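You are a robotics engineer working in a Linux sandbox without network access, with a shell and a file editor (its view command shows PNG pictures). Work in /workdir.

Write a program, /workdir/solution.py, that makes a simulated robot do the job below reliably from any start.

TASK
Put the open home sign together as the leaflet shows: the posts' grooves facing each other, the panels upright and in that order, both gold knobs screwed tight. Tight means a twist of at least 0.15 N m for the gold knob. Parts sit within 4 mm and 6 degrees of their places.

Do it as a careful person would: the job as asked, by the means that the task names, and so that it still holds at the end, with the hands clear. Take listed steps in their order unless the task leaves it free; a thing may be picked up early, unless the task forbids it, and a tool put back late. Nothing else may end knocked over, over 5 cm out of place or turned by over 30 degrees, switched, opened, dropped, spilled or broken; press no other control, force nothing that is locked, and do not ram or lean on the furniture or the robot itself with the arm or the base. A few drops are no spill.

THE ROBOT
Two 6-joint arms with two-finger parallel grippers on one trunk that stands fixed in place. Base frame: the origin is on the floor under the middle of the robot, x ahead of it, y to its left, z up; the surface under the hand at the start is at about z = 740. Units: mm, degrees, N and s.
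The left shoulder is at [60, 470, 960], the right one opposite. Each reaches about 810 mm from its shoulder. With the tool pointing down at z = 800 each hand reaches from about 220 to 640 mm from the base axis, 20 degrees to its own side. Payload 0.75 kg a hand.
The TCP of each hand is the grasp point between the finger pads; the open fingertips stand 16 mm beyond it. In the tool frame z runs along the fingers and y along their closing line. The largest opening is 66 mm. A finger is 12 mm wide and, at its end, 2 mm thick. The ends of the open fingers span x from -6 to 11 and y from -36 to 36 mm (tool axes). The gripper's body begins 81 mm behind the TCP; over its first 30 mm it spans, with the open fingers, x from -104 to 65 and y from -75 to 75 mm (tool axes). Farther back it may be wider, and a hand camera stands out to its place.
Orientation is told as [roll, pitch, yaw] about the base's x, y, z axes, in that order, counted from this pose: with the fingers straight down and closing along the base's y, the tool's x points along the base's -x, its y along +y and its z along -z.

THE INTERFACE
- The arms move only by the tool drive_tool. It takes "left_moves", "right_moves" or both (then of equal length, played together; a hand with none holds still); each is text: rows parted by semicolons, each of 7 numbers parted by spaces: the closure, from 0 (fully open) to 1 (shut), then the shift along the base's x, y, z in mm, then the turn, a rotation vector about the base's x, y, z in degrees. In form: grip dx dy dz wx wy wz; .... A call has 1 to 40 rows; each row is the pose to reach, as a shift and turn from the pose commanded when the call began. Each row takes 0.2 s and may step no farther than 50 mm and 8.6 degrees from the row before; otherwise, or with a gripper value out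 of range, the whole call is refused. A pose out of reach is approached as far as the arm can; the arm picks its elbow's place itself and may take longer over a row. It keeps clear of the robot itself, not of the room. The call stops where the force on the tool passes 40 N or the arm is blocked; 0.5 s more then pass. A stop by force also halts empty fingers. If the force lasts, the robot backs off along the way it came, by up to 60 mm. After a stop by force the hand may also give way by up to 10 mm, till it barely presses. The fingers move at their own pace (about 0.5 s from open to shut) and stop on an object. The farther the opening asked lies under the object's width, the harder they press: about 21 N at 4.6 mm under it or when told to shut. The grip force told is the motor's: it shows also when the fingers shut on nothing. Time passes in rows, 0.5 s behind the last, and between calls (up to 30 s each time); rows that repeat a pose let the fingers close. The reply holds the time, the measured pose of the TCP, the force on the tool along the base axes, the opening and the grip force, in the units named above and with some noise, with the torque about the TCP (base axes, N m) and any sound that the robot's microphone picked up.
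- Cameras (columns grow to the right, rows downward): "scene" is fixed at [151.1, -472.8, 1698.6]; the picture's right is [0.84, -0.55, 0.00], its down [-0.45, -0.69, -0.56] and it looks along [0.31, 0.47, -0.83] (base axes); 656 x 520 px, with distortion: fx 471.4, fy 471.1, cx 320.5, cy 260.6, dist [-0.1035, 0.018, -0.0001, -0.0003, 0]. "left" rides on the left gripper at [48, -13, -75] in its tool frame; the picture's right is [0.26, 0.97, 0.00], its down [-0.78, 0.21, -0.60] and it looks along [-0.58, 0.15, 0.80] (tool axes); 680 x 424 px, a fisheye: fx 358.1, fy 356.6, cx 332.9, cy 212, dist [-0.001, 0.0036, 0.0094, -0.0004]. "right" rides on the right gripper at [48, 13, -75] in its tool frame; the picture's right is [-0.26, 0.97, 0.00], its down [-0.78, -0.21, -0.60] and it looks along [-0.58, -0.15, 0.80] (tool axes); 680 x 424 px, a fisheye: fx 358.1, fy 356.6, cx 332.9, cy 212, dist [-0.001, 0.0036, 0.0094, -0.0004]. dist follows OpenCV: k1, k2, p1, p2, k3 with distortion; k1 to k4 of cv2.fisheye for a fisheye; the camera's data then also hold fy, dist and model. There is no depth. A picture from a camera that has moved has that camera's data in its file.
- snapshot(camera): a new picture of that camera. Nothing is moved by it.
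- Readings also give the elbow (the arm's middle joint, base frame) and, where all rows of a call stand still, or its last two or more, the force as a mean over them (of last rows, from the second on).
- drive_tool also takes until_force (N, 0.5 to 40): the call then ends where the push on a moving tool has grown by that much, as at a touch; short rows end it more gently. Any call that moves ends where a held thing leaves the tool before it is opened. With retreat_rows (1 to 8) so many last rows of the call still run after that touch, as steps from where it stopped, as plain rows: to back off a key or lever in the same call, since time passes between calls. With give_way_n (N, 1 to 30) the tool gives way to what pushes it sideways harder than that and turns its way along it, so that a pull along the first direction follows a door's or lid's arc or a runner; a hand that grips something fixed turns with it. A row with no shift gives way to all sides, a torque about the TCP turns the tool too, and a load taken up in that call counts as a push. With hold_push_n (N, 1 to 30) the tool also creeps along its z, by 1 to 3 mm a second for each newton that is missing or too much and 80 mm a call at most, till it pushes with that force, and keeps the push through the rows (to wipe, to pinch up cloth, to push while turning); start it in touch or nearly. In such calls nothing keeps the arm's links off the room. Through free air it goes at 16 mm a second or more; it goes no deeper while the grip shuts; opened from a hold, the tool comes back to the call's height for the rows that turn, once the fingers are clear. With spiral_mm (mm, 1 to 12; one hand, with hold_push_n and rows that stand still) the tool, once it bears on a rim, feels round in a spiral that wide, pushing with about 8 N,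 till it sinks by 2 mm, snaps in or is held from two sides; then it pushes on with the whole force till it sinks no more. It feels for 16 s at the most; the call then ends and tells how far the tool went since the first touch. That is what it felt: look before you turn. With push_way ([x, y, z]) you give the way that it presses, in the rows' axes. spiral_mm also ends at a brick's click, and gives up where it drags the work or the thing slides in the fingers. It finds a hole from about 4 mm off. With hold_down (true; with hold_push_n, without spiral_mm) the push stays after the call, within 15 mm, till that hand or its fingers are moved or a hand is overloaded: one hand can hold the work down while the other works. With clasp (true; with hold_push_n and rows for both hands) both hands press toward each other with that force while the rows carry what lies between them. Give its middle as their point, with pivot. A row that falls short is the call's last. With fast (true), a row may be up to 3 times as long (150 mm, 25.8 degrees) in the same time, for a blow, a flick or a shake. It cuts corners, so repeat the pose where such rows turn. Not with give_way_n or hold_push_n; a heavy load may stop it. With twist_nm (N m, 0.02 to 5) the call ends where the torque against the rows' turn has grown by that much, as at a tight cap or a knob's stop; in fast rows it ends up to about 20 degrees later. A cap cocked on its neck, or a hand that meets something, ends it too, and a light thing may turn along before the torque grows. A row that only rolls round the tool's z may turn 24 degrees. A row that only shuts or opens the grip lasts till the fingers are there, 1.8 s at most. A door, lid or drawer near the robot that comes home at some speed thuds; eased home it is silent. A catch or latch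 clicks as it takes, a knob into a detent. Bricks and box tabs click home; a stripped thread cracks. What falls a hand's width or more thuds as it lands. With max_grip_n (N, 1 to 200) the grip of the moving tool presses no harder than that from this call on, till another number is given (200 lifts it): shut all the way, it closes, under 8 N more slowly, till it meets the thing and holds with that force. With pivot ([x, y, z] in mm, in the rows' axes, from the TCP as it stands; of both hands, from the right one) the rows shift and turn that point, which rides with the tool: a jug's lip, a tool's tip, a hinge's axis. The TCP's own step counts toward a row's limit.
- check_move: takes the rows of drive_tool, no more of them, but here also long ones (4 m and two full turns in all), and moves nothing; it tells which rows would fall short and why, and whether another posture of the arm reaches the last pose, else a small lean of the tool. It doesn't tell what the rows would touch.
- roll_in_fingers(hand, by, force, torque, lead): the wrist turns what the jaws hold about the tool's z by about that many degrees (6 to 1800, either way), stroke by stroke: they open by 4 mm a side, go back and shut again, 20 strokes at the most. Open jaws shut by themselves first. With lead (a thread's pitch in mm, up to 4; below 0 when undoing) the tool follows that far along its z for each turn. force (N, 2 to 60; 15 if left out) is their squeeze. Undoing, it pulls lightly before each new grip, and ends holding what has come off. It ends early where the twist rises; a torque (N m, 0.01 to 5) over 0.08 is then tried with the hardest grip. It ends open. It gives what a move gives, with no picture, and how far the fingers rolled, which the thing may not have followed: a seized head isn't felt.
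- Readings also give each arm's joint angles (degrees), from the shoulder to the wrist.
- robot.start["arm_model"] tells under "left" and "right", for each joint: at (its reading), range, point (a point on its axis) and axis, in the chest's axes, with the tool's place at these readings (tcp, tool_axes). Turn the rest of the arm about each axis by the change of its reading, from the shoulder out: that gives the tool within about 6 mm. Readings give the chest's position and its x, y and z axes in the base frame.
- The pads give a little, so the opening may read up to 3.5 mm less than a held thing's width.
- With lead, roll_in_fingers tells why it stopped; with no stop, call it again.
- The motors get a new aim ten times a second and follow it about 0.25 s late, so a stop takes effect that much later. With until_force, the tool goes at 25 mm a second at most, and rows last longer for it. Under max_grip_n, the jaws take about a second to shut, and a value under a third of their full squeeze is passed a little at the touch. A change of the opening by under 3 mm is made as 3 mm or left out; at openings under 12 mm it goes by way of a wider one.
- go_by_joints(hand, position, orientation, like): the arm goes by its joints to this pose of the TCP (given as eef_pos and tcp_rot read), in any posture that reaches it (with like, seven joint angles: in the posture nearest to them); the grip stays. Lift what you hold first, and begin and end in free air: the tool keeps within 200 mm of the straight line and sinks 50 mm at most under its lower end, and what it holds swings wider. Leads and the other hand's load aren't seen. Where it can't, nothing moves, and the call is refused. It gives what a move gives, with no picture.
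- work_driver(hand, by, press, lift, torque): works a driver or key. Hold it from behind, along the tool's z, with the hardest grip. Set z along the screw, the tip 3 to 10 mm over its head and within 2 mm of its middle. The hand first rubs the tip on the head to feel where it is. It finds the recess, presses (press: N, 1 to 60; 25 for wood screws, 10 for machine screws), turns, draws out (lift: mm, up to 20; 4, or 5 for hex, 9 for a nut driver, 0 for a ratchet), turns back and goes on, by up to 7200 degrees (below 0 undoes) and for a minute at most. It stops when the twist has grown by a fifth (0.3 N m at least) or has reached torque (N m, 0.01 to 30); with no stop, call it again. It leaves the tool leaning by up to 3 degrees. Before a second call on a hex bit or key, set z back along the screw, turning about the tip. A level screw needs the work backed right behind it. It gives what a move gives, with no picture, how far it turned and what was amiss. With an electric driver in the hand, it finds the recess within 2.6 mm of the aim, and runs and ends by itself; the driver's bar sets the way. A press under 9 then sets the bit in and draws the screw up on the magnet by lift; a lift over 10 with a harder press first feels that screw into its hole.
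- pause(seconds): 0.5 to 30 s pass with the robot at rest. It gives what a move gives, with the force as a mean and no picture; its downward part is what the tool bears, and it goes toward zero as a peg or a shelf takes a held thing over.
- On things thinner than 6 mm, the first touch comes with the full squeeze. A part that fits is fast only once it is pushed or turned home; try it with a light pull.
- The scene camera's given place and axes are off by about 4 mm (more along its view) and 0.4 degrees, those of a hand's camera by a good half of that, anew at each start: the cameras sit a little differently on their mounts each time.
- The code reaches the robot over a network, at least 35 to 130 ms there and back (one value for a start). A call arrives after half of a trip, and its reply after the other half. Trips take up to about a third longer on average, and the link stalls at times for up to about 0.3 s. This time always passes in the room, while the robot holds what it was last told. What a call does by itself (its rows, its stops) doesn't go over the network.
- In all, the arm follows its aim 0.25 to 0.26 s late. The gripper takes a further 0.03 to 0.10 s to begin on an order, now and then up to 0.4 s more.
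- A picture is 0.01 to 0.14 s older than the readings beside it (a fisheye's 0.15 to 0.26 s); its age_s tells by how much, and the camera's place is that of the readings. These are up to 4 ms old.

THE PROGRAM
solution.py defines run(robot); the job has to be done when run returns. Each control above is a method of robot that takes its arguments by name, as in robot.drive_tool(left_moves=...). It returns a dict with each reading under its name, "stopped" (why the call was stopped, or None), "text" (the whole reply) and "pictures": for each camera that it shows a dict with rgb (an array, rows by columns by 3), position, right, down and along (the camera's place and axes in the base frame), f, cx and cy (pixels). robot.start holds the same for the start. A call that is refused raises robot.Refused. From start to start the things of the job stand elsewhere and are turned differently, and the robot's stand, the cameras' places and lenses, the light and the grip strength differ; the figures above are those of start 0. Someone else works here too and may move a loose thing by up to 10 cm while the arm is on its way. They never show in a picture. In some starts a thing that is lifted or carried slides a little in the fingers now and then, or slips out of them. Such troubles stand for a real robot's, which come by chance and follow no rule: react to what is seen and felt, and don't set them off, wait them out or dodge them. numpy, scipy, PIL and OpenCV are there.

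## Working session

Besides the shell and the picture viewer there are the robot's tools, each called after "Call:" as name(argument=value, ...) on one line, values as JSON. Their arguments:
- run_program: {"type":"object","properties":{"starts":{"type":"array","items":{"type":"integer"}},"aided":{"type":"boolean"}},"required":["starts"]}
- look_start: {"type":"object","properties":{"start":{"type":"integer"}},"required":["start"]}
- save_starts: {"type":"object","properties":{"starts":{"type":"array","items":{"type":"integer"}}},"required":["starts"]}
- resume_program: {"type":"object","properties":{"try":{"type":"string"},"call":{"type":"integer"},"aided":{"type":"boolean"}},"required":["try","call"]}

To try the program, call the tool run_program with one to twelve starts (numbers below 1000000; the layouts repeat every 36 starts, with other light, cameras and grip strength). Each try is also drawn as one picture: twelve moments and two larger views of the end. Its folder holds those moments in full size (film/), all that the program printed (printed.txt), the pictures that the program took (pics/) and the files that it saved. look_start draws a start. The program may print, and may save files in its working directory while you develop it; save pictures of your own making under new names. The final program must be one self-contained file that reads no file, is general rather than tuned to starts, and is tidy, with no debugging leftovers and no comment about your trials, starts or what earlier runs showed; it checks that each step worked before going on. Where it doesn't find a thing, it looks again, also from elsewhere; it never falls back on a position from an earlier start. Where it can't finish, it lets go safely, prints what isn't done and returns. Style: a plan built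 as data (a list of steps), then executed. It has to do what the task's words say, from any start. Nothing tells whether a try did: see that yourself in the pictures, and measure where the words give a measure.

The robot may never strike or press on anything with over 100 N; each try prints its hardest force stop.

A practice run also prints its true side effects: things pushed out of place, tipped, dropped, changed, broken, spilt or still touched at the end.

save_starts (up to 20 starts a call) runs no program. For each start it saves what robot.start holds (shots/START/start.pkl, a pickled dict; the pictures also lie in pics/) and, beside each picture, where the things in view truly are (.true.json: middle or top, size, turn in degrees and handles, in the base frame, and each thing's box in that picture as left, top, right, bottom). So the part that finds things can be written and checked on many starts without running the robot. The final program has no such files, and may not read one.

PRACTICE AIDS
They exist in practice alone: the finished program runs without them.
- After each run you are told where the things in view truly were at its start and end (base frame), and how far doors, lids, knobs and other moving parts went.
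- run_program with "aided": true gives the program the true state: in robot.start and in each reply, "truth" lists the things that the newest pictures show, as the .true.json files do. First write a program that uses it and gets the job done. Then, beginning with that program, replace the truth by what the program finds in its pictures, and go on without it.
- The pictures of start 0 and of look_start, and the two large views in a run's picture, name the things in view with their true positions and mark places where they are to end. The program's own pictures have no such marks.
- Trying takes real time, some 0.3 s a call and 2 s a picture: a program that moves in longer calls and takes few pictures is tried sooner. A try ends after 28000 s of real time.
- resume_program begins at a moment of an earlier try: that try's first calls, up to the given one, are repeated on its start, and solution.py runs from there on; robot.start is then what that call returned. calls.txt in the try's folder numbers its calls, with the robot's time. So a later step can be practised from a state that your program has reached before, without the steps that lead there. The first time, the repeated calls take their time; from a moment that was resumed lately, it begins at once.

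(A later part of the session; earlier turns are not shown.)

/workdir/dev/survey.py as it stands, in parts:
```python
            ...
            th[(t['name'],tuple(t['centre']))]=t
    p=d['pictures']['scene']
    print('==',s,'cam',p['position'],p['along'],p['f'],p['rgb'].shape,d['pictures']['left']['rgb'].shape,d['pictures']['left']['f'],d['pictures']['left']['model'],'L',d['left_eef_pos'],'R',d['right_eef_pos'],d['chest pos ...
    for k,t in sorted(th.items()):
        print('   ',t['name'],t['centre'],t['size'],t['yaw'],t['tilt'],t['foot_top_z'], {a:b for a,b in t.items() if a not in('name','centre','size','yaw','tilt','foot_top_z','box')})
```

```bash
cd /workdir; cat > dev/common.py <<'E'
import pickle, json, numpy as np, cv2
def load(s): return pickle.load(open(f'/workdir/shots/{s}/start.pkl','rb'))
def truth(s):
    th={}
    for c in ['scene','left','right']:
        for t in json.load(open(f'/workdir/shots/{s}/pics/000_{c}.true.json'))['things']:
            th[(t['name'],tuple(t['centre']))]=t
    return [th[k] for k in sorted(th)]
def save(name,rgb): cv2.imwrite(f'/workdir/view/{name}.png',np.ascontiguousarray(rgb[...,::-1]) if rgb.ndim==3 else rgb)
def tile(ims,nc):
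    h=max(i.shape[0] for i in ims); w=max(i.shape[1] for i in ims)
    nr=(len(ims)+nc-1)//nc
    out=np.zeros((h*nr,w*nc,3),np.uint8)
    for k,i in enumerate(ims):
        if i.ndim==2: i=np.dstack([i]*3)
        out[k//nc*h:k//nc*h+i.shape[0],k%nc*w:k%nc*w+i.shape[1]]=i
    return out
E
cat > dev/survey2.py <<'E'
from common import *
for s in range(36):
    d=load(s); T=truth(s)
    g=lambda n:[t for t in T if n in t['name']]
    f=lambda n:' '.join('(%d,%d|%d)'%(t['centre'][0],t['centre'][1],t['yaw']) for t in g(n))
    print(s,'foot',f('foot'),'blk',f('block'),'stand',f('stand'),'rail',f('rail'),'knob',f('knob'), len(T), set(t['foot_top_z'][0] for t in g('foot')), [ (t['name'][:3],round(np.dot(np.subtract(t['centre'][:2],g('stand')[0]['centre'][:2]),[-np.sin(np.radians(t['yaw'])),np.cos(np.radians(t['yaw']))])), t['yaw']-g('stand')[0]['yaw']) for t in g(' panel')], [t['yaw']-g('block')[0]['yaw'] for t in g('grooved')])
for k in range(4):
    save(f'scenes{k}',tile([load(s)['pictures']['scene']['rgb'] for s in range(9*k,9*k+9)],3))
E
cd dev; python3 survey2.py
```

```text
0 foot (485,-12|172) blk (460,168|-120) stand (411,-297|-121) rail (580,424|172) knob (298,-142|-85) (306,92|31) 11 {740.0} [('blu', 60, 0.0), ('red', 0, 0.0), ('whi', -61, 0.0)] [0.0, 0.0]
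1 foot (446,23|159) blk (481,239|-85) stand (360,-249|-117) rail (395,483|-107) knob (290,268|144) (315,176|63) 11 {740.0} [('blu', 60, 0.0), ('red', 0, 0.0), ('whi', -60, 0.0)] [0.0, 0.0]
2 foot (458,-50|11) blk (415,87|-98) stand (495,-413|-106) rail (594,179|-103) knob (363,-213|-45) (475,-207|120) 11 {740.0} [('blu', 60, 0.0), ('red', 0, 0.0), ('whi', -60, 0.0)] [0.0, 0.0]
3 foot (543,35|-2) blk (511,222|-123) stand (548,-360|-81) rail (531,386|159) knob (375,178|-146) (470,-104|-177) 11 {740.0} [('blu', 60, 0.0), ('red', 0, 0.0), ('whi', -61, 0.0)] [0.0, 0.0]
4 foot (483,-16|-91) blk (534,228|-91) stand (550,-301|-73) rail (564,430|168) knob (384,-208|117) (648,-44|-31) 11 {740.0} [('blu', 60, 0.0), ('red', 0, 0.0), ('whi', -61, 0.0)] [0.0, 0.0]
5 foot (567,25|-80) blk (493,255|-91) stand (507,-298|-65) rail (595,421|-147) knob (377,-21|-32) (397,-169|14) 11 {740.0} [('blu', 60, 0.0), ('red', 0, 0.0), ('whi', -60, 0.0)] [0.0, 0.0]
6 foot (490,-16|106) blk (543,247|-111) stand (437,-293|-106) rail (476,475|-96) knob (284,23|-11) (360,184|45) 11 {740.0} [('blu', 59, 0.0), ('red', 0, 0.0), ('whi', -60, 0.0)] [0.0, 0.0]
7 foot (407,-79|-111) blk (364,137|-74) stand (383,-360|-76) rail (382,337|147) knob (557,149|129) (579,-62|-104) 11 {740.0} [('blu', 61, 0.0), ('red', 0, 0.0), ('whi', -60, 0.0)] [0.0, 0.0]
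8 foot (511,111|129) blk (528,323|-89) stand (528,-227|-115) rail (410,442|-11) knob (300,64|84) (353,147|165) 11 {740.0} [('blu', 60, 0.0), ('red', 0, 0.0), ('whi', -60, 0.0)] [0.0, 0.0]
9 foot (489,55|-65) blk (541,270|-78) stand (459,-237|-57) rail (404,406|152) knob (315,238|77) (355,106|-165) 11 {740.0} [('blu', 60, 0.0), ('red', 0, 0.0), ('whi', -60, 0.0)] [0.0, 0.0]
10 foot (486,-17|2) blk (522,189|-123) stand (421,-318|-94) rail (397,463|-62) knob (346,-134|67) (346,114|30) 11 {740.0} [('blu', 59, 0.0), ('red', 0, 0.0), ('whi', -60, 0.0)] [0.0, 0.0]
11 foot (427,39|-160) blk (423,234|-89) stand (462,-282|-108) rail (507,447|-177) knob (290,210|-179) (560,217|-126) 11 {740.0} [('blu', 60, 0.0), ('red', 0, 0.0), ('whi', -60, 0.0)] [0.0, 0.0]
12 foot (428,-85|177) blk (372,78|-65) stand (458,-417|-77) rail (444,293|-9) knob (509,-201|-19) (605,-212|58) 11 {740.0} [('blu', 60, 0.0), ('red', 0, 0.0), ('whi', -60, 0.0)] [0.0, 0.0]
13 foot (403,-69|-74) blk (529,173|-77) stand (372,-355|-87) rail (409,338|-30) knob (342,165|-180) (575,-145|-13) 12 {740.0} [('blu', 59, 0.0), ('red', 0, 0.0), ('whi', -60, 0.0)] [0.0, 0.0]
14 foot (428,37|-176) blk (484,260|-85) stand (531,-275|-105) rail (490,374|-162) knob (403,140|-100) (503,-66|161) 11 {740.0} [('blu', 59, 0.0), ('red', 0, 0.0), ('whi', -60, 0.0)] [0.0, 0.0]
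15 foot (364,-29|-63) blk (384,252|-75) stand (375,-334|-102) rail (433,428|-14) knob (476,166|12) (501,78|-98) 12 {740.0} [('blu', 60, 0.0), ('red', 0, 0.0), ('whi', -60, 0.0)] [0.0, 0.0]
16 foot (470,-35|115) blk (360,234|-77) stand (497,-314|-67) rail (527,412|67) knob (300,-136|-100) (364,-335|-156) 11 {740.0} [('blu', 60, 0.0), ('red', 0, 0.0), ('whi', -60, 0.0)] [0.0, 0.0]
17 foot (468,13|-158) blk (510,235|-90) stand (534,-290|-76) rail (507,409|-136) knob (360,161|-23) (566,147|111) 11 {740.0} [('blu', 60, 0.0), ('red', 0, 0.0), ('whi', -61, 0.0)] [0.0, 0.0]
18 foot (499,-71|83) blk (478,149|-84) stand (428,-421|-61) rail (501,319|-42) knob (337,-90|138) (347,0|-131) 11 {740.0} [('blu', 60, 0.0), ('red', 0, 0.0), ('whi', -60, 0.0)] [0.0, 0.0]
19 foot (576,63|-93) blk (529,283|-101) stand (484,-187|-116) rail (459,465|-114) knob (437,115|-87) (487,153|164) 11 {740.0} [('blu', 60, 0.0), ('red', 0, 0.0), ('whi', -60, 0.0)] [0.0, 0.0]Traceback (most recent call last):
  File "/workdir/dev/survey2.py", line 6, in <module>
    print(s,'foot',f('foot'),'blk',f('block'),'stand',f('stand'),'rail',f('rail'),'knob',f('knob'), len(T), set(t['foot_top_z'][0] for t in g('foot')), [ (t['name'][:3],round(np.dot(np.subtract(t['centre'][:2],g('stand')[0]['centre'][:2]),[-np.sin(np.radians(t['yaw'])),np.cos(np.radians(t['yaw']))])), t['yaw']-g('stand')[0]['yaw']) for t in g(' panel')], [t['yaw']-g('block')[0]['yaw'] for t in g('grooved')])
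                                                                                                                                                                                                                  ~~~~~~~~~~^^^
IndexError: list index out of range
```

View /workdir/view/scenes0.png

```text
The path /workdir/view/scenes0.png does not exist. Please provide a valid path.
```

```bash
cd /workdir; cat > dev/survey2.py <<'E'
from common import *
for s in range(13,36):
    d=load(s); T=truth(s)
    g=lambda n:[t for t in T if n in t['name']]
    f=lambda n:' '.join('(%d,%d|%d)'%(t['centre'][0],t['centre'][1],t['yaw']) for t in g(n))
    known=['foot','block','stand','rail','knob','grooved',' panel']
    print(s,'foot',f('foot'),'blk',f('block'),'stand',f('stand'),'rail',f('rail'),'knob',f('knob'), len(T), [t for t in T if not any(k in t['name'] for k in known)])
for k in range(6):
    save(f'scenes{k}',tile([load(s)['pictures']['scene']['rgb'] for s in range(6*k,6*k+6)],3))
E
cd dev; python3 survey2.py
```

```text
13 foot (403,-69|-74) blk (529,173|-77) stand (372,-355|-87) rail (409,338|-30) knob (342,165|-180) (575,-145|-13) 12 [{'name': 'sign leaflet', 'centre': [756.0, -154.0, 873.0], 'size': [420.0, 193.0, 265.0], 'yaw': -102.0, 'tilt': 0, 'foot_top_z': [740.0, 1005.0], 'box': [304, 247, 628, 517]}]
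14 foot (428,37|-176) blk (484,260|-85) stand (531,-275|-105) rail (490,374|-162) knob (403,140|-100) (503,-66|161) 11 []
15 foot (364,-29|-63) blk (384,252|-75) stand (375,-334|-102) rail (433,428|-14) knob (476,166|12) (501,78|-98) 12 [{'name': 'sign leaflet', 'centre': [759.0, 97.0, 873.0], 'size': [420.0, 193.0, 265.0], 'yaw': -106.0, 'tilt': 0, 'foot_top_z': [740.0, 1005.0], 'box': [346, 236, 639, 482]}]
16 foot (470,-35|115) blk (360,234|-77) stand (497,-314|-67) rail (527,412|67) knob (300,-136|-100) (364,-335|-156) 11 []
17 foot (468,13|-158) blk (510,235|-90) stand (534,-290|-76) rail (507,409|-136) knob (360,161|-23) (566,147|111) 11 []
18 foot (499,-71|83) blk (478,149|-84) stand (428,-421|-61) rail (501,319|-42) knob (337,-90|138) (347,0|-131) 11 []
19 foot (576,63|-93) blk (529,283|-101) stand (484,-187|-116) rail (459,465|-114) knob (437,115|-87) (487,153|164) 11 []
20 foot (454,31|7) blk (369,174|-102) stand  rail (581,478|-71) knob (296,-158|78) (495,162|-111) 10 []
21 foot (404,-59|-127) blk (505,178|-62) stand (490,-425|-64) rail (487,334|12) knob (385,-250|66) (573,-103|-132) 11 []
22 foot (465,-62|64) blk (466,190|-97) stand (479,-374|-107) rail (347,329|153) knob (264,135|-104) (333,-351|-26) 11 []
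23 foot (488,89|144) blk (377,300|-94) stand (479,-249|-93) rail (432,420|-22) knob (310,156|-97) (370,-115|106) 12 [{'name': 'sign leaflet', 'centre': [757.0, 149.0, 873.0], 'size': [420.0, 193.0, 265.0], 'yaw': -93.0, 'tilt': 0, 'foot_top_z': [740.0, 1005.0], 'box': [374, 252, 674, 539]}]
24 foot (417,-191|-13) blk (428,36|-112) stand (539,-415|-68) rail (462,307|8) knob (566,-18|-172) (603,-190|-75) 11 []
25 foot (607,57|173) blk (552,178|-87) stand (525,-210|-64) rail (604,281|-15) knob (409,59|121) (510,-56|-29) 11 []
26 foot (456,-62|-17) blk (420,127|-80) stand (403,-374|-121) rail (443,317|-14) knob (332,-222|117) (565,-280|-146) 11 []
27 foot (491,-42|-152) blk (443,174|-90) stand (447,-309|-79) rail (428,356|-166) knob (300,-223|70) (632,163|-29) 11 []
28 foot (458,22|-179) blk (537,340|-93) stand (423,-204|-76) rail (550,218|166) knob (282,13|-154) (607,-104|-124) 11 []
29 foot (503,20|160) blk (516,312|-112) stand (507,-229|-74) rail (433,517|149) knob (296,111|-17) (455,215|114) 11 []
30 foot (461,-59|141) blk (486,176|-75) stand (484,-381|-104) rail (515,378|126) knob (266,56|150) (322,105|37) 11 []
31 foot (391,66|-178) blk (418,215|-56) stand (383,-207|-79) rail (473,439|-10) knob (431,-21|156) (510,-120|-159) 12 [{'name': 'sign leaflet', 'centre': [664.0, -21.0, 873.0], 'size': [420.0, 193.0, 265.0], 'yaw': -89.0, 'tilt': 0, 'foot_top_z': [740.0, 1005.0], 'box': [266, 213, 585, 459]}]
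32 foot (447,-85|85) blk (366,143|-78) stand (480,-349|-98) rail (436,311|13) knob (336,-156|111) (548,-82|159) 11 []
33 foot (384,-17|69) blk (555,198|-80) stand (424,-369|-61) rail (385,396|142) knob (526,-170|122) (582,18|-159) 11 []
34 foot (458,-104|-113) blk (384,144|-80) stand (458,-404|-79) rail (397,316|-31) knob (594,-104|12) (635,62|179) 11 []
35 foot (392,117|-80) blk (481,322|-88) stand (343,-211|-98) rail (382,455|13) knob (519,111|100) (570,209|171) 12 [{'name': 'sign leaflet', 'centre': [728.0, 171.0, 873.0], 'size': [420.0, 193.0, 265.0], 'yaw': -96.0, 'tilt': 0, 'foot_top_z': [740.0, 1005.0], 'box': [349, 226, 656, 516]}]
```

View /workdir/view/scenes0.png

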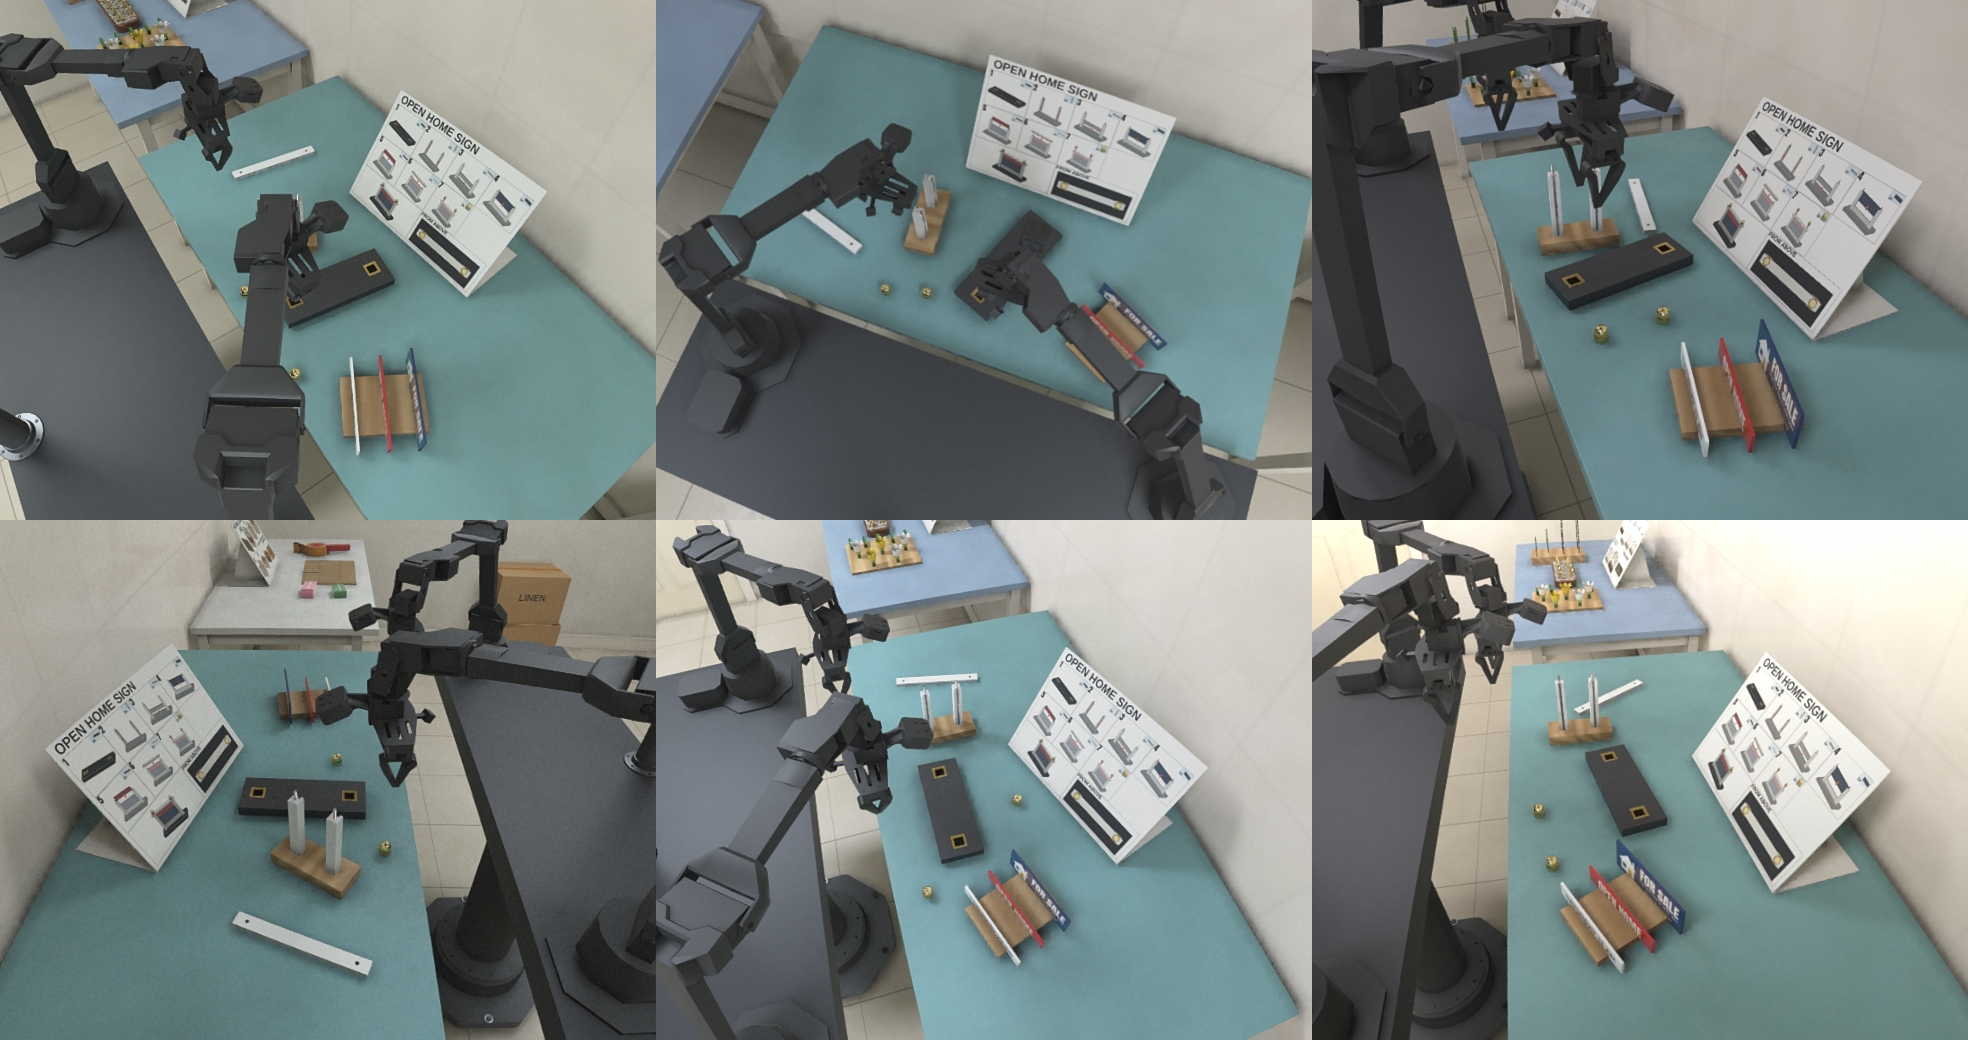

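```bash
cd /workdir; cat > solution.py <<'E'
import numpy as np, time, pickle
from scipy.spatial.transform import Rotation as Rot
R0=np.diag([-1.,1,-1])
def rot(rpy): return Rot.from_euler('xyz',rpy,degrees=True).as_matrix()@R0
class Arm:
    def __init__(s,robot,side):
        s.r=robot; s.side=side
        s.p=np.array(robot.start[side+'_eef_pos']); s.R=rot(robot.start[side+'_tcp_rot']); s.g=0
    def go(s,p,R,g=None,**kw):
        if g is not None: s.g=g
        d=np.array(p)-s.p; w=Rot.from_matrix(R@s.R.T).as_rotvec(degrees=True)
        n=int(max(1,np.ceil(np.linalg.norm(d)/35),np.ceil(np.linalg.norm(w)/8)))
        rows=';'.join(' '.join('%.3f'%v for v in [s.g,*(d*k/n),*(w*k/n)]) for k in list(range(1,n+1))+[n,n])
        out=s.r.drive_tool(**{s.side+'_moves':rows},**kw)
        s.p=np.array(p,float); s.R=R
        print('want',p,'\n',out['text'],list(out['pictures']))
        return out
def run(robot):
    print([a for a in dir(robot) if not a.startswith('__')])
    L=Arm(robot,'left'); R=Arm(robot,'right')
    L.go([350,300,1060],rot([0,0,0]))
    R.go([450,-60,1040],rot([0,-20,0]))
    o=robot.snapshot(camera='right'); print(o['text'], o.keys())
    R.go([600,-60,1020],rot([0,-20,0]))
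    o=robot.snapshot(camera='right')
    R.go([620,-140,980],rot([0,-20,0]))
    o=robot.snapshot(camera='right')
    R.go([620,20,980],rot([0,-20,0]))
    o=robot.snapshot(camera='right')
    R.go([590,-30,900],rot([0,-20,0]))
    o=robot.snapshot(camera='right')
E
```

```text
(no output)
```

Call:
run_program(starts=[4], aided=true)

```text
start 4: the program ran to its end; ended at 10 s after 11 calls; force stops 0; side effects: none; picture: runs/004_start4/film.png
truly, at the start (base frame, mm): black sign foot middle [483.0, -16.0, 752.0], turned -91.0 degrees; white grooved post middle [494.0, 228.0, 833.0], turned -91.0 degrees; white grooved post middle [574.0, 227.0, 833.0], turned -91.0 degrees; white times panel middle [492.0, -319.0, 764.0], turned -73.0 degrees; blue sale panel middle [607.0, -283.0, 782.0], turned -73.0 degrees; red open home panel middle [550.0, -301.0, 766.0], turned -73.0 degrees; white top rail middle [564.0, 430.0, 746.0], turned 168.0 degrees; gold knob middle [648.0, -44.0, 754.0], turned -31.0 degrees; gold knob middle [384.0, -208.0, 754.0], turned 117.0 degrees; post block middle [534.0, 228.0, 754.0], turned -91.0 degrees; panel stand middle [550.0, -301.0, 749.0], turned -73.0 degrees
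truly, at the end (base frame, mm): black sign foot middle [483.0, -16.0, 752.0], turned -91.0 degrees; white grooved post middle [494.0, 228.0, 833.0], turned -91.0 degrees; white grooved post middle [574.0, 227.0, 833.0], turned -91.0 degrees; white times panel middle [492.0, -319.0, 764.0], turned -73.0 degrees; blue sale panel middle [607.0, -283.0, 782.0], turned -73.0 degrees; red open home panel middle [550.0, -301.0, 766.0], turned -73.0 degrees; white top rail middle [564.0, 430.0, 746.0], turned 168.0 degrees; gold knob middle [648.0, -44.0, 754.0], turned -31.0 degrees; gold knob middle [384.0, -208.0, 754.0], turned 117.0 degrees; panel stand middle [550.0, -301.0, 749.0], turned -73.0 degrees; post block middle [534.0, 228.0, 754.0], turned -91.0 degrees; sign leaflet middle [840.0, -40.0, 873.0], turned -73.0 degrees
6, 0.2]
left_contact_force: [7.8, -5.5, 2.8]
left_mean force: [8.69, -5.26, 2.96]
left_torque: [0.14, 0.09, 0.0]
left_gripper_width: 66.0
left_grasp_force: 0.1
left_joint angles: [30.5, -3.8, 0.0, 94.8, 0.2, 89.7, 30.6]
left_elbow: [94.0, 450.0, 1263.1]
right_eef_pos: [512.0, -141.5, 980.4]
right_tcp_rot: [-0.9, -18.8, 0.4]
right_contact_force: [17.1, 15.2, 2.0]
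right_mean force: [16.02, 13.97, 2.08]
right_torque: [-0.23, 0.16, -0.07]
right_gripper_width: 66.0
right_grasp_force: 0.0
right_joint angles: [40.5, 32.2, 0.0, 60.3, -13.1, 74.0, 42.4]
right_elbow: [219.8, -334.1, 1181.9]
right joints allow a turn about the tool's z of: [130.0, -210.0]
chest position: [0.0, 0.1, 959.9]
chest axes: [[1.0, 0.0, 0.0], [0.0, 1.0, 0.0], [0.0, 0.0, 1.0]] []
want [620, 20, 980] 
 time_s: 8.1
left_eef_pos: [350.2, 298.7, 1058.7]
left_tcp_rot: [0.2, 0.6, 0.2]
left_contact_force: [8.3, -5.2, 3.1]
left_torque: [0.1, 0.1, -0.01]
left_gripper_width: 66.0
left_grasp_force: 0.1
left_joint angles: [30.5, -3.9, 0.0, 94.8, 0.2, 89.7, 30.6]
left_elbow: [94.0, 450.0, 1263.1]
right_eef_pos: [510.6, -52.7, 993.2]
right_tcp_rot: [0.6, -20.1, 0.2]
right_contact_force: [-0.1, 0.4, 2.7]
right_torque: [-0.1, 0.09, -0.03]
right_gripper_width: 66.0
right_grasp_force: 0.0
right_joint angles: [47.3, 55.7, 0.0, 14.7, -14.2, 95.0, 43.9]
right_elbow: [250.9, -263.0, 1080.1]
right hand out of reach, approached as far as the arm can: row 3 (row 3: the arm is stretched; short by 9.0 mm and 0.0 degrees)
right joints allow a turn about the tool's z of: [130.0, -220.0]
chest position: [0.0, 0.1, 959.9]
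chest axes: [[1.0, 0.0, 0.0], [0.0, 1.0, 0.0], [0.0, 0.0, 1.0]] []
want [590, -30, 900] 
 time_s: 9.8
left_eef_pos: [350.0, 298.7, 1058.6]
left_tcp_rot: [0.2, 0.6, 0.2]
left_contact_force: [6.9, -3.7, 2.1]
left_mean force: [7.43, -4.78, 2.48]
left_torque: [0.12, 0.15, -0.02]
left_gripper_width: 66.0
left_grasp_force: 0.1
left_joint angles: [30.5, -3.9, 0.0, 94.9, 0.2, 89.7, 30.6]
left_elbow: [94.0, 450.0, 1263.1]
right_eef_pos: [477.4, -105.7, 899.3]
right_tcp_rot: [-0.5, -18.8, 0.6]
right_contact_force: [13.6, 14.5, -1.8]
right_mean force: [12.5, 13.34, -2.37]
right_torque: [-0.11, 0.26, -0.06]
right_gripper_width: 66.0
right_grasp_force: 0.1
right_joint angles: [46.0, 34.8, 0.0, 71.5, -15.5, 61.6, 51.5]
right_elbow: [212.9, -311.8, 1172.0]
right joints allow a turn about the tool's z of: [120.0, -220.0]
chest position: [0.0, 0.1, 959.9]
chest axes: [[1.0, 0.0, 0.0], [0.0, 1.0, 0.0], [0.0, 0.0, 1.0]] []
```

```bash
cd /workdir; ls -R runs/004_start4; cat runs/004_start4/calls.txt | cut -c1-250; grep -v "^left\|chest" runs/004_start4/printed.txt | cut -c1-900 | head -90
```

```text
runs/004_start4:
calls.txt
film
film.png
pics
printed.txt
solution.py

runs/004_start4/film:
00_0s.png
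01_0s.png
02_0s.png
03_7s.png
04_7s.png
05_7s.png
06_7s.png
07_7s.png
08_7s.png
09_10s.png
10_10s.png
11_10s.png

runs/004_start4/pics:
000_left.json
000_left.png
000_right.json
000_right.png
000_scene.json
000_scene.png
003_right.json
003_right.png
005_right.json
005_right.png
008_right.json
008_right.png
010_right.json
010_right.png
012_right.json
012_right.png
1 2.0 s drive_tool
2 3.7 s drive_tool
3 3.8 s snapshot
4 4.8 s drive_tool
5 4.8 s snapshot
6 6.5 s drive_tool
7 6.6 s snapshot
8 8.1 s drive_tool
9 8.1 s snapshot
10 9.8 s drive_tool
11 9.9 s snapshot
['Refused', '_answer', '_n', 'start']
want [350, 300, 1060] 
 time_s: 2.0
right_eef_pos: [334.9, -109.9, 1029.3]
right_tcp_rot: [-0.7, 0.5, 0.3]
right_contact_force: [-1.2, -3.4, -1.5]
right_mean force: [-1.63, -2.62, -1.35]
right_torque: [0.15, 0.05, -0.03]
right_gripper_width: 66.0
right_grasp_force: 0.0
right_joint angles: [52.7, 19.5, 0.0, 69.3, 0.0, 92.1, 52.3]
right_elbow: [155.0, -346.0, 1222.8]
want [450, -60, 1040] 
 time_s: 3.7
right_eef_pos: [446.7, -59.0, 1038.8]
right_tcp_rot: [0.0, -19.6, 0.4]
right_contact_force: [-13.4, -17.4, -7.7]
right_mean force: [-11.74, -14.94, -6.7]
right_torque: [0.3, -0.1, 0.09]
right_gripper_width: 66.0
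right_grasp_force: 0.0
right_joint angles: [52.1, 36.5, 0.0, 41.7, -15.2, 89.3, 50.1]
right_elbow: [198.9, -290.9, 1165.8]
right joints allow a turn about the tool's z of: [120.0, -220.0]
taken dict_keys(['stopped', 'text', 'taken', 'truth', 'pictures'])
want [600, -60, 1020] 
 time_s: 4.8
right_eef_pos: [491.9, -63.2, 1028.7]
right_tcp_rot: [-0.6, -19.4, 0.3]
right_contact_force: [-2.0, -2.1, 0.2]
right_torque: [-0.24, 0.15, -0.12]
right_gripper_width: 66.0
right_grasp_force: 0.0
right_joint angles: [48.2, 52.6, 0.0, 13.4, -14.9, 100.9, 43.4]
right_elbow: [242.9, -266.1, 1095.2]
right hand out of reach, approached as far as the arm can: row 2 (row 2: the arm is stretched; short by 18.0 mm and 0.0 degrees)
right joints allow a turn about the tool's z of: [130.0, -220.0]
want [620, -140, 980] 
 time_s: 6.5
right_eef_pos: [512.0, -141.5, 980.4]
right_tcp_rot: [-0.9, -18.8, 0.4]
right_contact_force: [17.1, 15.2, 2.0]
right_mean force: [16.02, 13.97, 2.08]
right_torque: [-0.23, 0.16, -0.07]
right_gripper_width: 66.0
right_grasp_force: 0.0
right_joint angles: [40.5, 32.2, 0.0, 60.3, -13.1, 74.0, 42.4]
right_elbow: [219.8, -334.1, 1181.9]
right joints allow a turn about the tool's z of: [130.0, -210.0]
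want [620, 20, 980] 
 time_s: 8.1
right_eef_pos: [510.6, -52.7, 993.2]
right_tcp_rot: [0.6, -20.1, 0.2]
right_contact_force: [-0.1, 0.4, 2.7]
right_torque: [-0.1, 0.09, -0.03]
right_gripper_width: 66.0
right_grasp_force: 0.0
right_joint angles: [47.3, 55.7, 0.0, 14.7, -14.2, 95.0, 43.9]
right_elbow: [250.9, -263.0, 1080.1]
right hand out of reach, approached as far as the arm can: row 3 (row 3: the arm is stretched; short by 9.0 mm and 0.0 degrees)
right joints allow a turn about the tool's z of: [130.0, -220.0]
want [590, -30, 900] 
 time_s: 9.8
right_eef_pos: [477.4, -105.7, 899.3]
right_tcp_rot: [-0.5, -18.8, 0.6]
right_contact_force: [13.6, 14.5, -1.8]
right_mean force: [12.5, 13.34, -2.37]
right_torque: [-0.11, 0.26, -0.06]
right_gripper_width: 66.0
right_grasp_force: 0.1
right_joint angles: [46.0, 34.8, 0.0, 71.5, -15.5, 61.6, 51.5]
right_elbow: [212.9, -311.8, 1172.0]
right joints allow a turn about the tool's z of: [120.0, -220.0]
```

View /workdir/runs/004_start4/film.png

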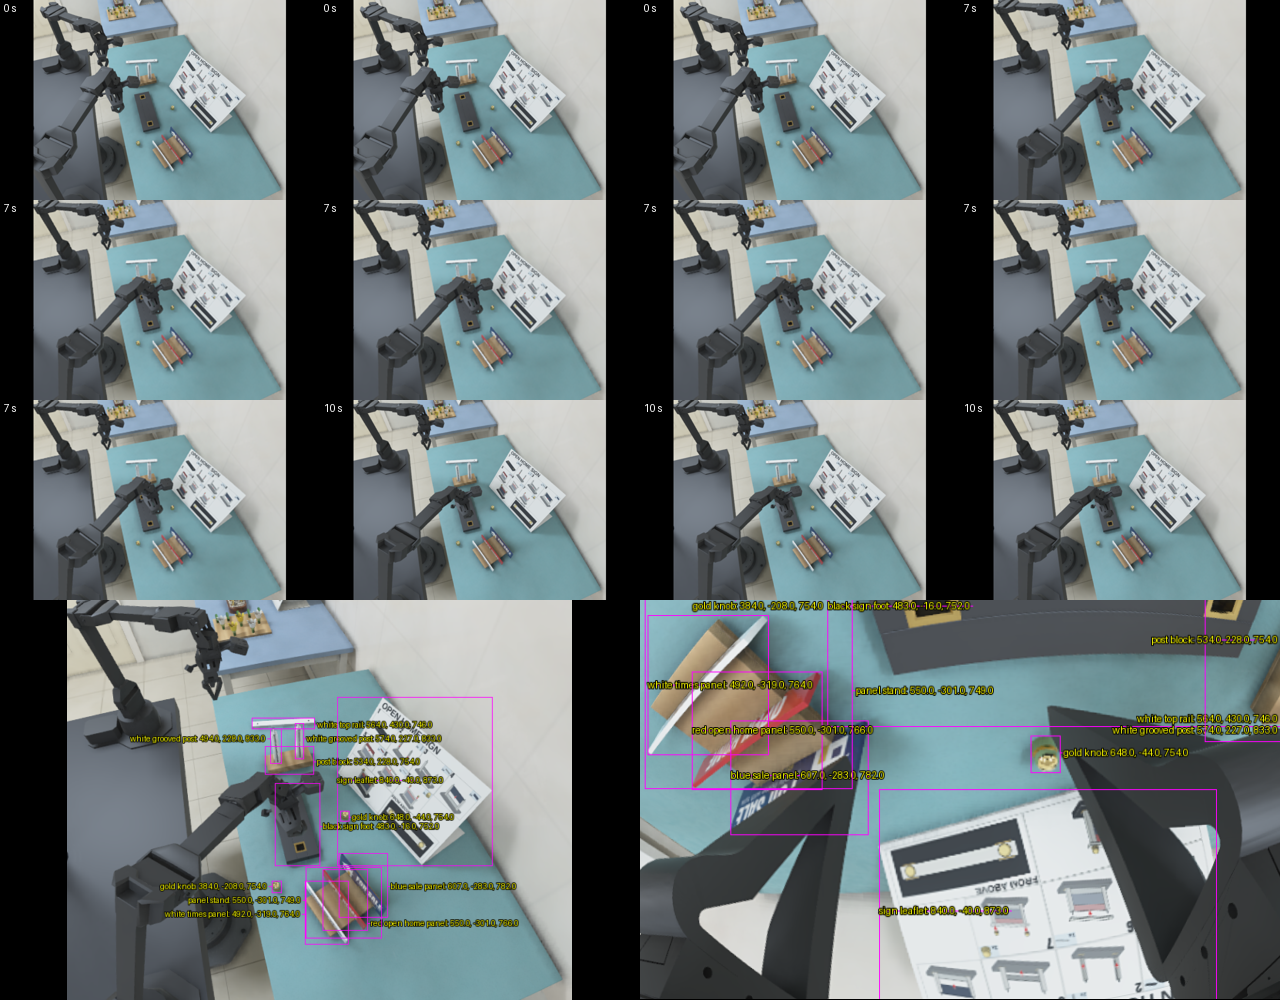

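```bash
cd /workdir; cat > dev/geo.py <<'E'
import numpy as np, cv2, json
def loadpic(path):
    c=json.load(open(path+'.json')); c={k:(np.array(v) if isinstance(v,list) else v) for k,v in c.items()}
    c['rgb']=cv2.imread(path+'.png')[...,::-1].copy(); return c
def project(c,P):
    P=np.asarray(P,float); M=np.array([c['right'],c['down'],c['along']])
    q=(P-c['position'])@M.T; d=c['dist']
    if c['model']=='fisheye':
        r=np.hypot(q[...,0],q[...,1])+1e-9; t=np.arctan2(r,q[...,2]); t2=t*t
        s=t*(1+t2*(d[0]+t2*(d[1]+t2*(d[2]+t2*d[3]))))/r
        x,y=q[...,0]*s,q[...,1]*s
    else:
        a,b=q[...,0]/q[...,2],q[...,1]/q[...,2]; r2=a*a+b*b
        s=1+r2*(d[0]+r2*(d[1]+r2*d[4]))
        x=a*s+2*d[2]*a*b+d[3]*(r2+2*a*a); y=b*s+d[2]*(r2+2*b*b)+2*d[3]*a*b
    return np.stack([c['f']*x+c['cx'],c['fy']*y+c['cy']],-1)
def rectify(c,o,u,v,nu,nv,step):
    a,b=np.meshgrid((np.arange(nu)-nu/2)*step,(np.arange(nv)-nv/2)*step)
    P=np.array(o)+a[...,None]*np.array(u)+b[...,None]*np.array(v)
    px=project(c,P).astype(np.float32)
    return cv2.remap(c['rgb'],px[...,0],px[...,1],cv2.INTER_CUBIC)
E
cd dev; python3 -c "
from common import *; from geo import *
ims=[loadpic('../runs/004_start4/pics/%s_right'%k)['rgb'][::-1,::-1] for k in ['003','005','008','010']]
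save('a',cv2.resize(tile(ims,2),None,fx=1.45,fy=1.45,interpolation=cv2.INTER_CUBIC))"
```

```text
(no output)
```

View /workdir/view/a.png

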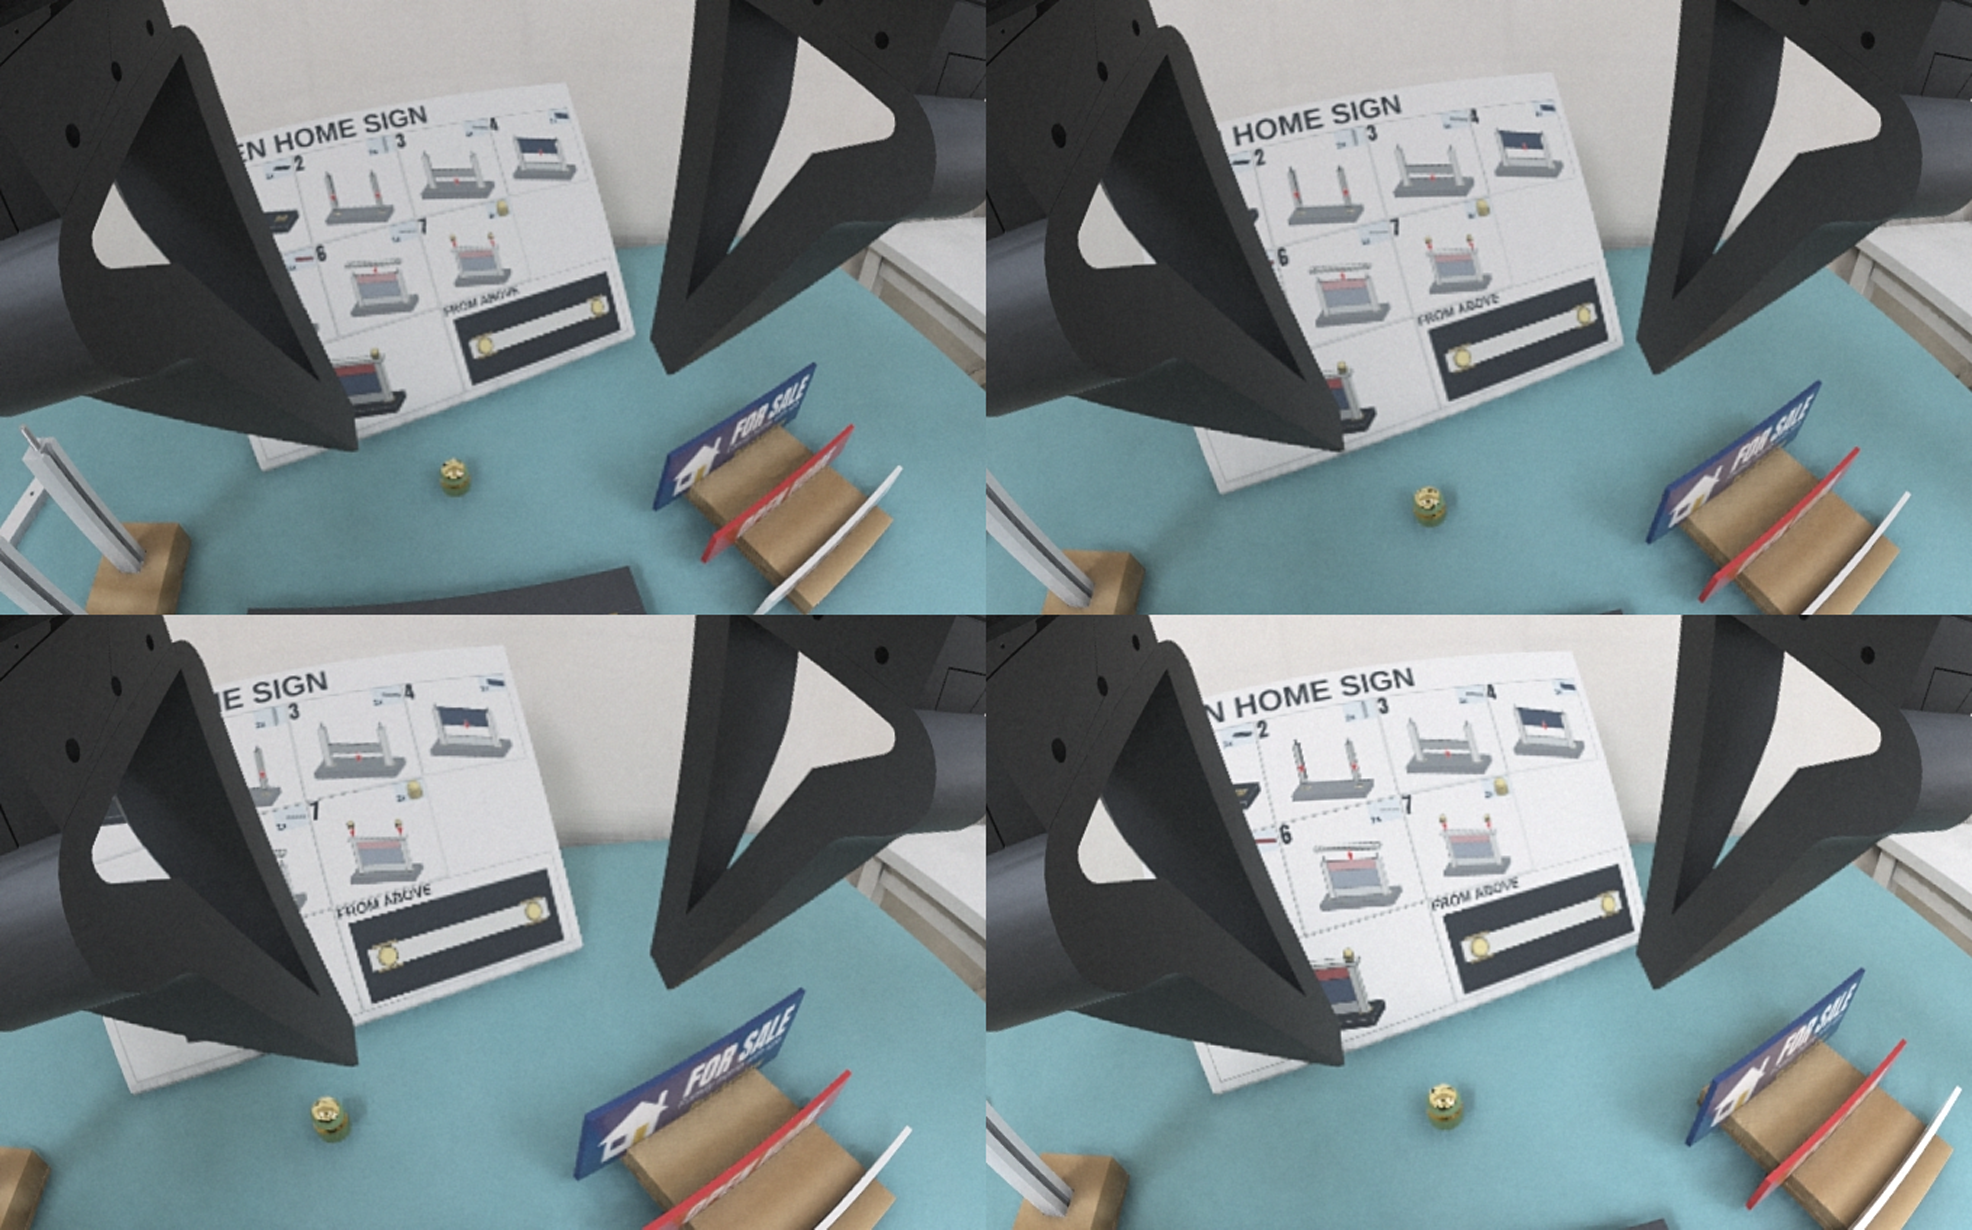

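```bash
cd /workdir; cat > dev/explib.py <<'E'
import numpy as np, time, pickle
from scipy.spatial.transform import Rotation as Rot
R0=np.diag([-1.,1,-1])
def rot(rpy): return Rot.from_euler('xyz',rpy,degrees=True).as_matrix()@R0
def rv(R): return Rot.from_matrix(R).as_rotvec(degrees=True)
def ax(v,a): return Rot.from_rotvec(np.array(v,float)*a,degrees=True).as_matrix()
def ori(head,tilt,roll=0): return ax([0,0,1],head)@ax([0,1,0],-tilt)@ax([0,0,1],roll)@R0
LOG=[]
class Arm:
    def __init__(s,robot,side):
        s.r=robot; s.side=side; s.take(robot.start); s.cp=s.p.copy(); s.cR=s.R.copy(); s.g=0
    def take(s,o):
        s.p=np.array(o[s.side+'_eef_pos']); s.R=rot(o[s.side+'_tcp_rot']); s.o=o
    def rows(s,rows,quiet=False,**kw):
        txt=';'.join(' '.join('%.3f'%v for v in r) for r in rows)
        o=s.r.drive_tool(**{s.side+'_moves':txt},**kw); s.take(o)
        s.cp=s.cp+np.array(rows[-1][1:4]); s.cR=Rot.from_rotvec(rows[-1][4:],degrees=True).as_matrix()@s.cR
        ex=[l for l in o['text'].split('\n') if not l.startswith(('left_','right_','chest','time_s')) and 'joints allow' not in l]
        if o['stopped'] or any('reach' in l for l in ex): s.cp=s.p.copy(); s.cR=s.R.copy()
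        if not quiet: print(s.side,o['time_s'],s.p,'err',np.round(s.p-s.cp,1),np.round(rv(s.R@s.cR.T),1),'F',o[s.side+'_contact_force'],'T',o[s.side+'_torque'],'w',o[s.side+'_gripper_width'],o[s.side+'_grasp_force'],o['stopped'],ex)
        return o
    def go(s,p,R=None,g=None,step=35,hold=2,**kw):
        if g is not None: s.g=g
        if R is None: R=s.cR
        d=np.array(p)-s.cp; w=rv(R@s.cR.T)
        n=int(max(1,np.ceil(np.linalg.norm(d)/step),np.ceil(np.linalg.norm(w)/8)))
        return s.rows([[s.g,*(d*k/n),*(w*k/n)] for k in list(range(1,n+1))+[n]*hold],**kw)
    def snap(s,cam=None):
        o=s.r.snapshot(camera=cam or s.side); LOG.append({'read':{k:v for k,v in s.o.items() if k not in('pictures','truth')},'pic':o['pictures'],'truth':o.get('truth')})
        pickle.dump(LOG,open('log.pkl','wb')); return o
    def look(s,target,dist,head,tilt,roll=0,aim=(0,0)):
        R=ori(head,tilt,roll); sg=1 if s.side=='right' else -1
        cam=np.array([48,13*sg,-75.]); al=np.array([-0.45,-0.12*sg,0.885])
        s.go(np.array(target)-R@(cam+dist*al),R); return s.snap()
E
cat dev/explib.py > solution.py; cat >> solution.py <<'E'
def run(robot):
    L=Arm(robot,'left'); R=Arm(robot,'right')
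    print(robot.start['truth'])
    L.go([300,380,1050],ori(0,0))
    R.go([400,-150,1000],ori(0,20))
    R.go([470,-110,960],ori(10,30)); R.snap()
    R.go([520,-110,950],ori(10,40)); R.snap()
    R.go([530,-60,950],ori(20,40)); R.snap()
    R.go([380,-150,1000],ori(0,0))
    R.go([330,-300,950],ori(0,0)); R.snap()
    R.look([383,-207,780],200,0,20)
    R.go([350,-300,1000],ori(0,0))
    R.look([431,-21,755],140,30,10)
    R.look([431,-21,755],130,50,30)
    R.go([350,-300,1000],ori(0,0))
    L.go([400,380,1020],ori(0,0)); L.snap()
    L.look([473,439,750],220,0,-10)
    L.look([570,422,750],140,0,0)
    L.go([350,300,1020],ori(0,0))
    L.look([385,193,910],150,-60,0)
    L.look([385,193,910],130,-60,-15)
    L.go([330,200,1000],ori(0,-10))
    L.go([300,80,1000],ori(0,-10)); L.snap()
    L.look([293,63,764],135,-10,-10)
    L.go([280,60,1000],ori(0,-10))
E
```

```text
(no output)
```

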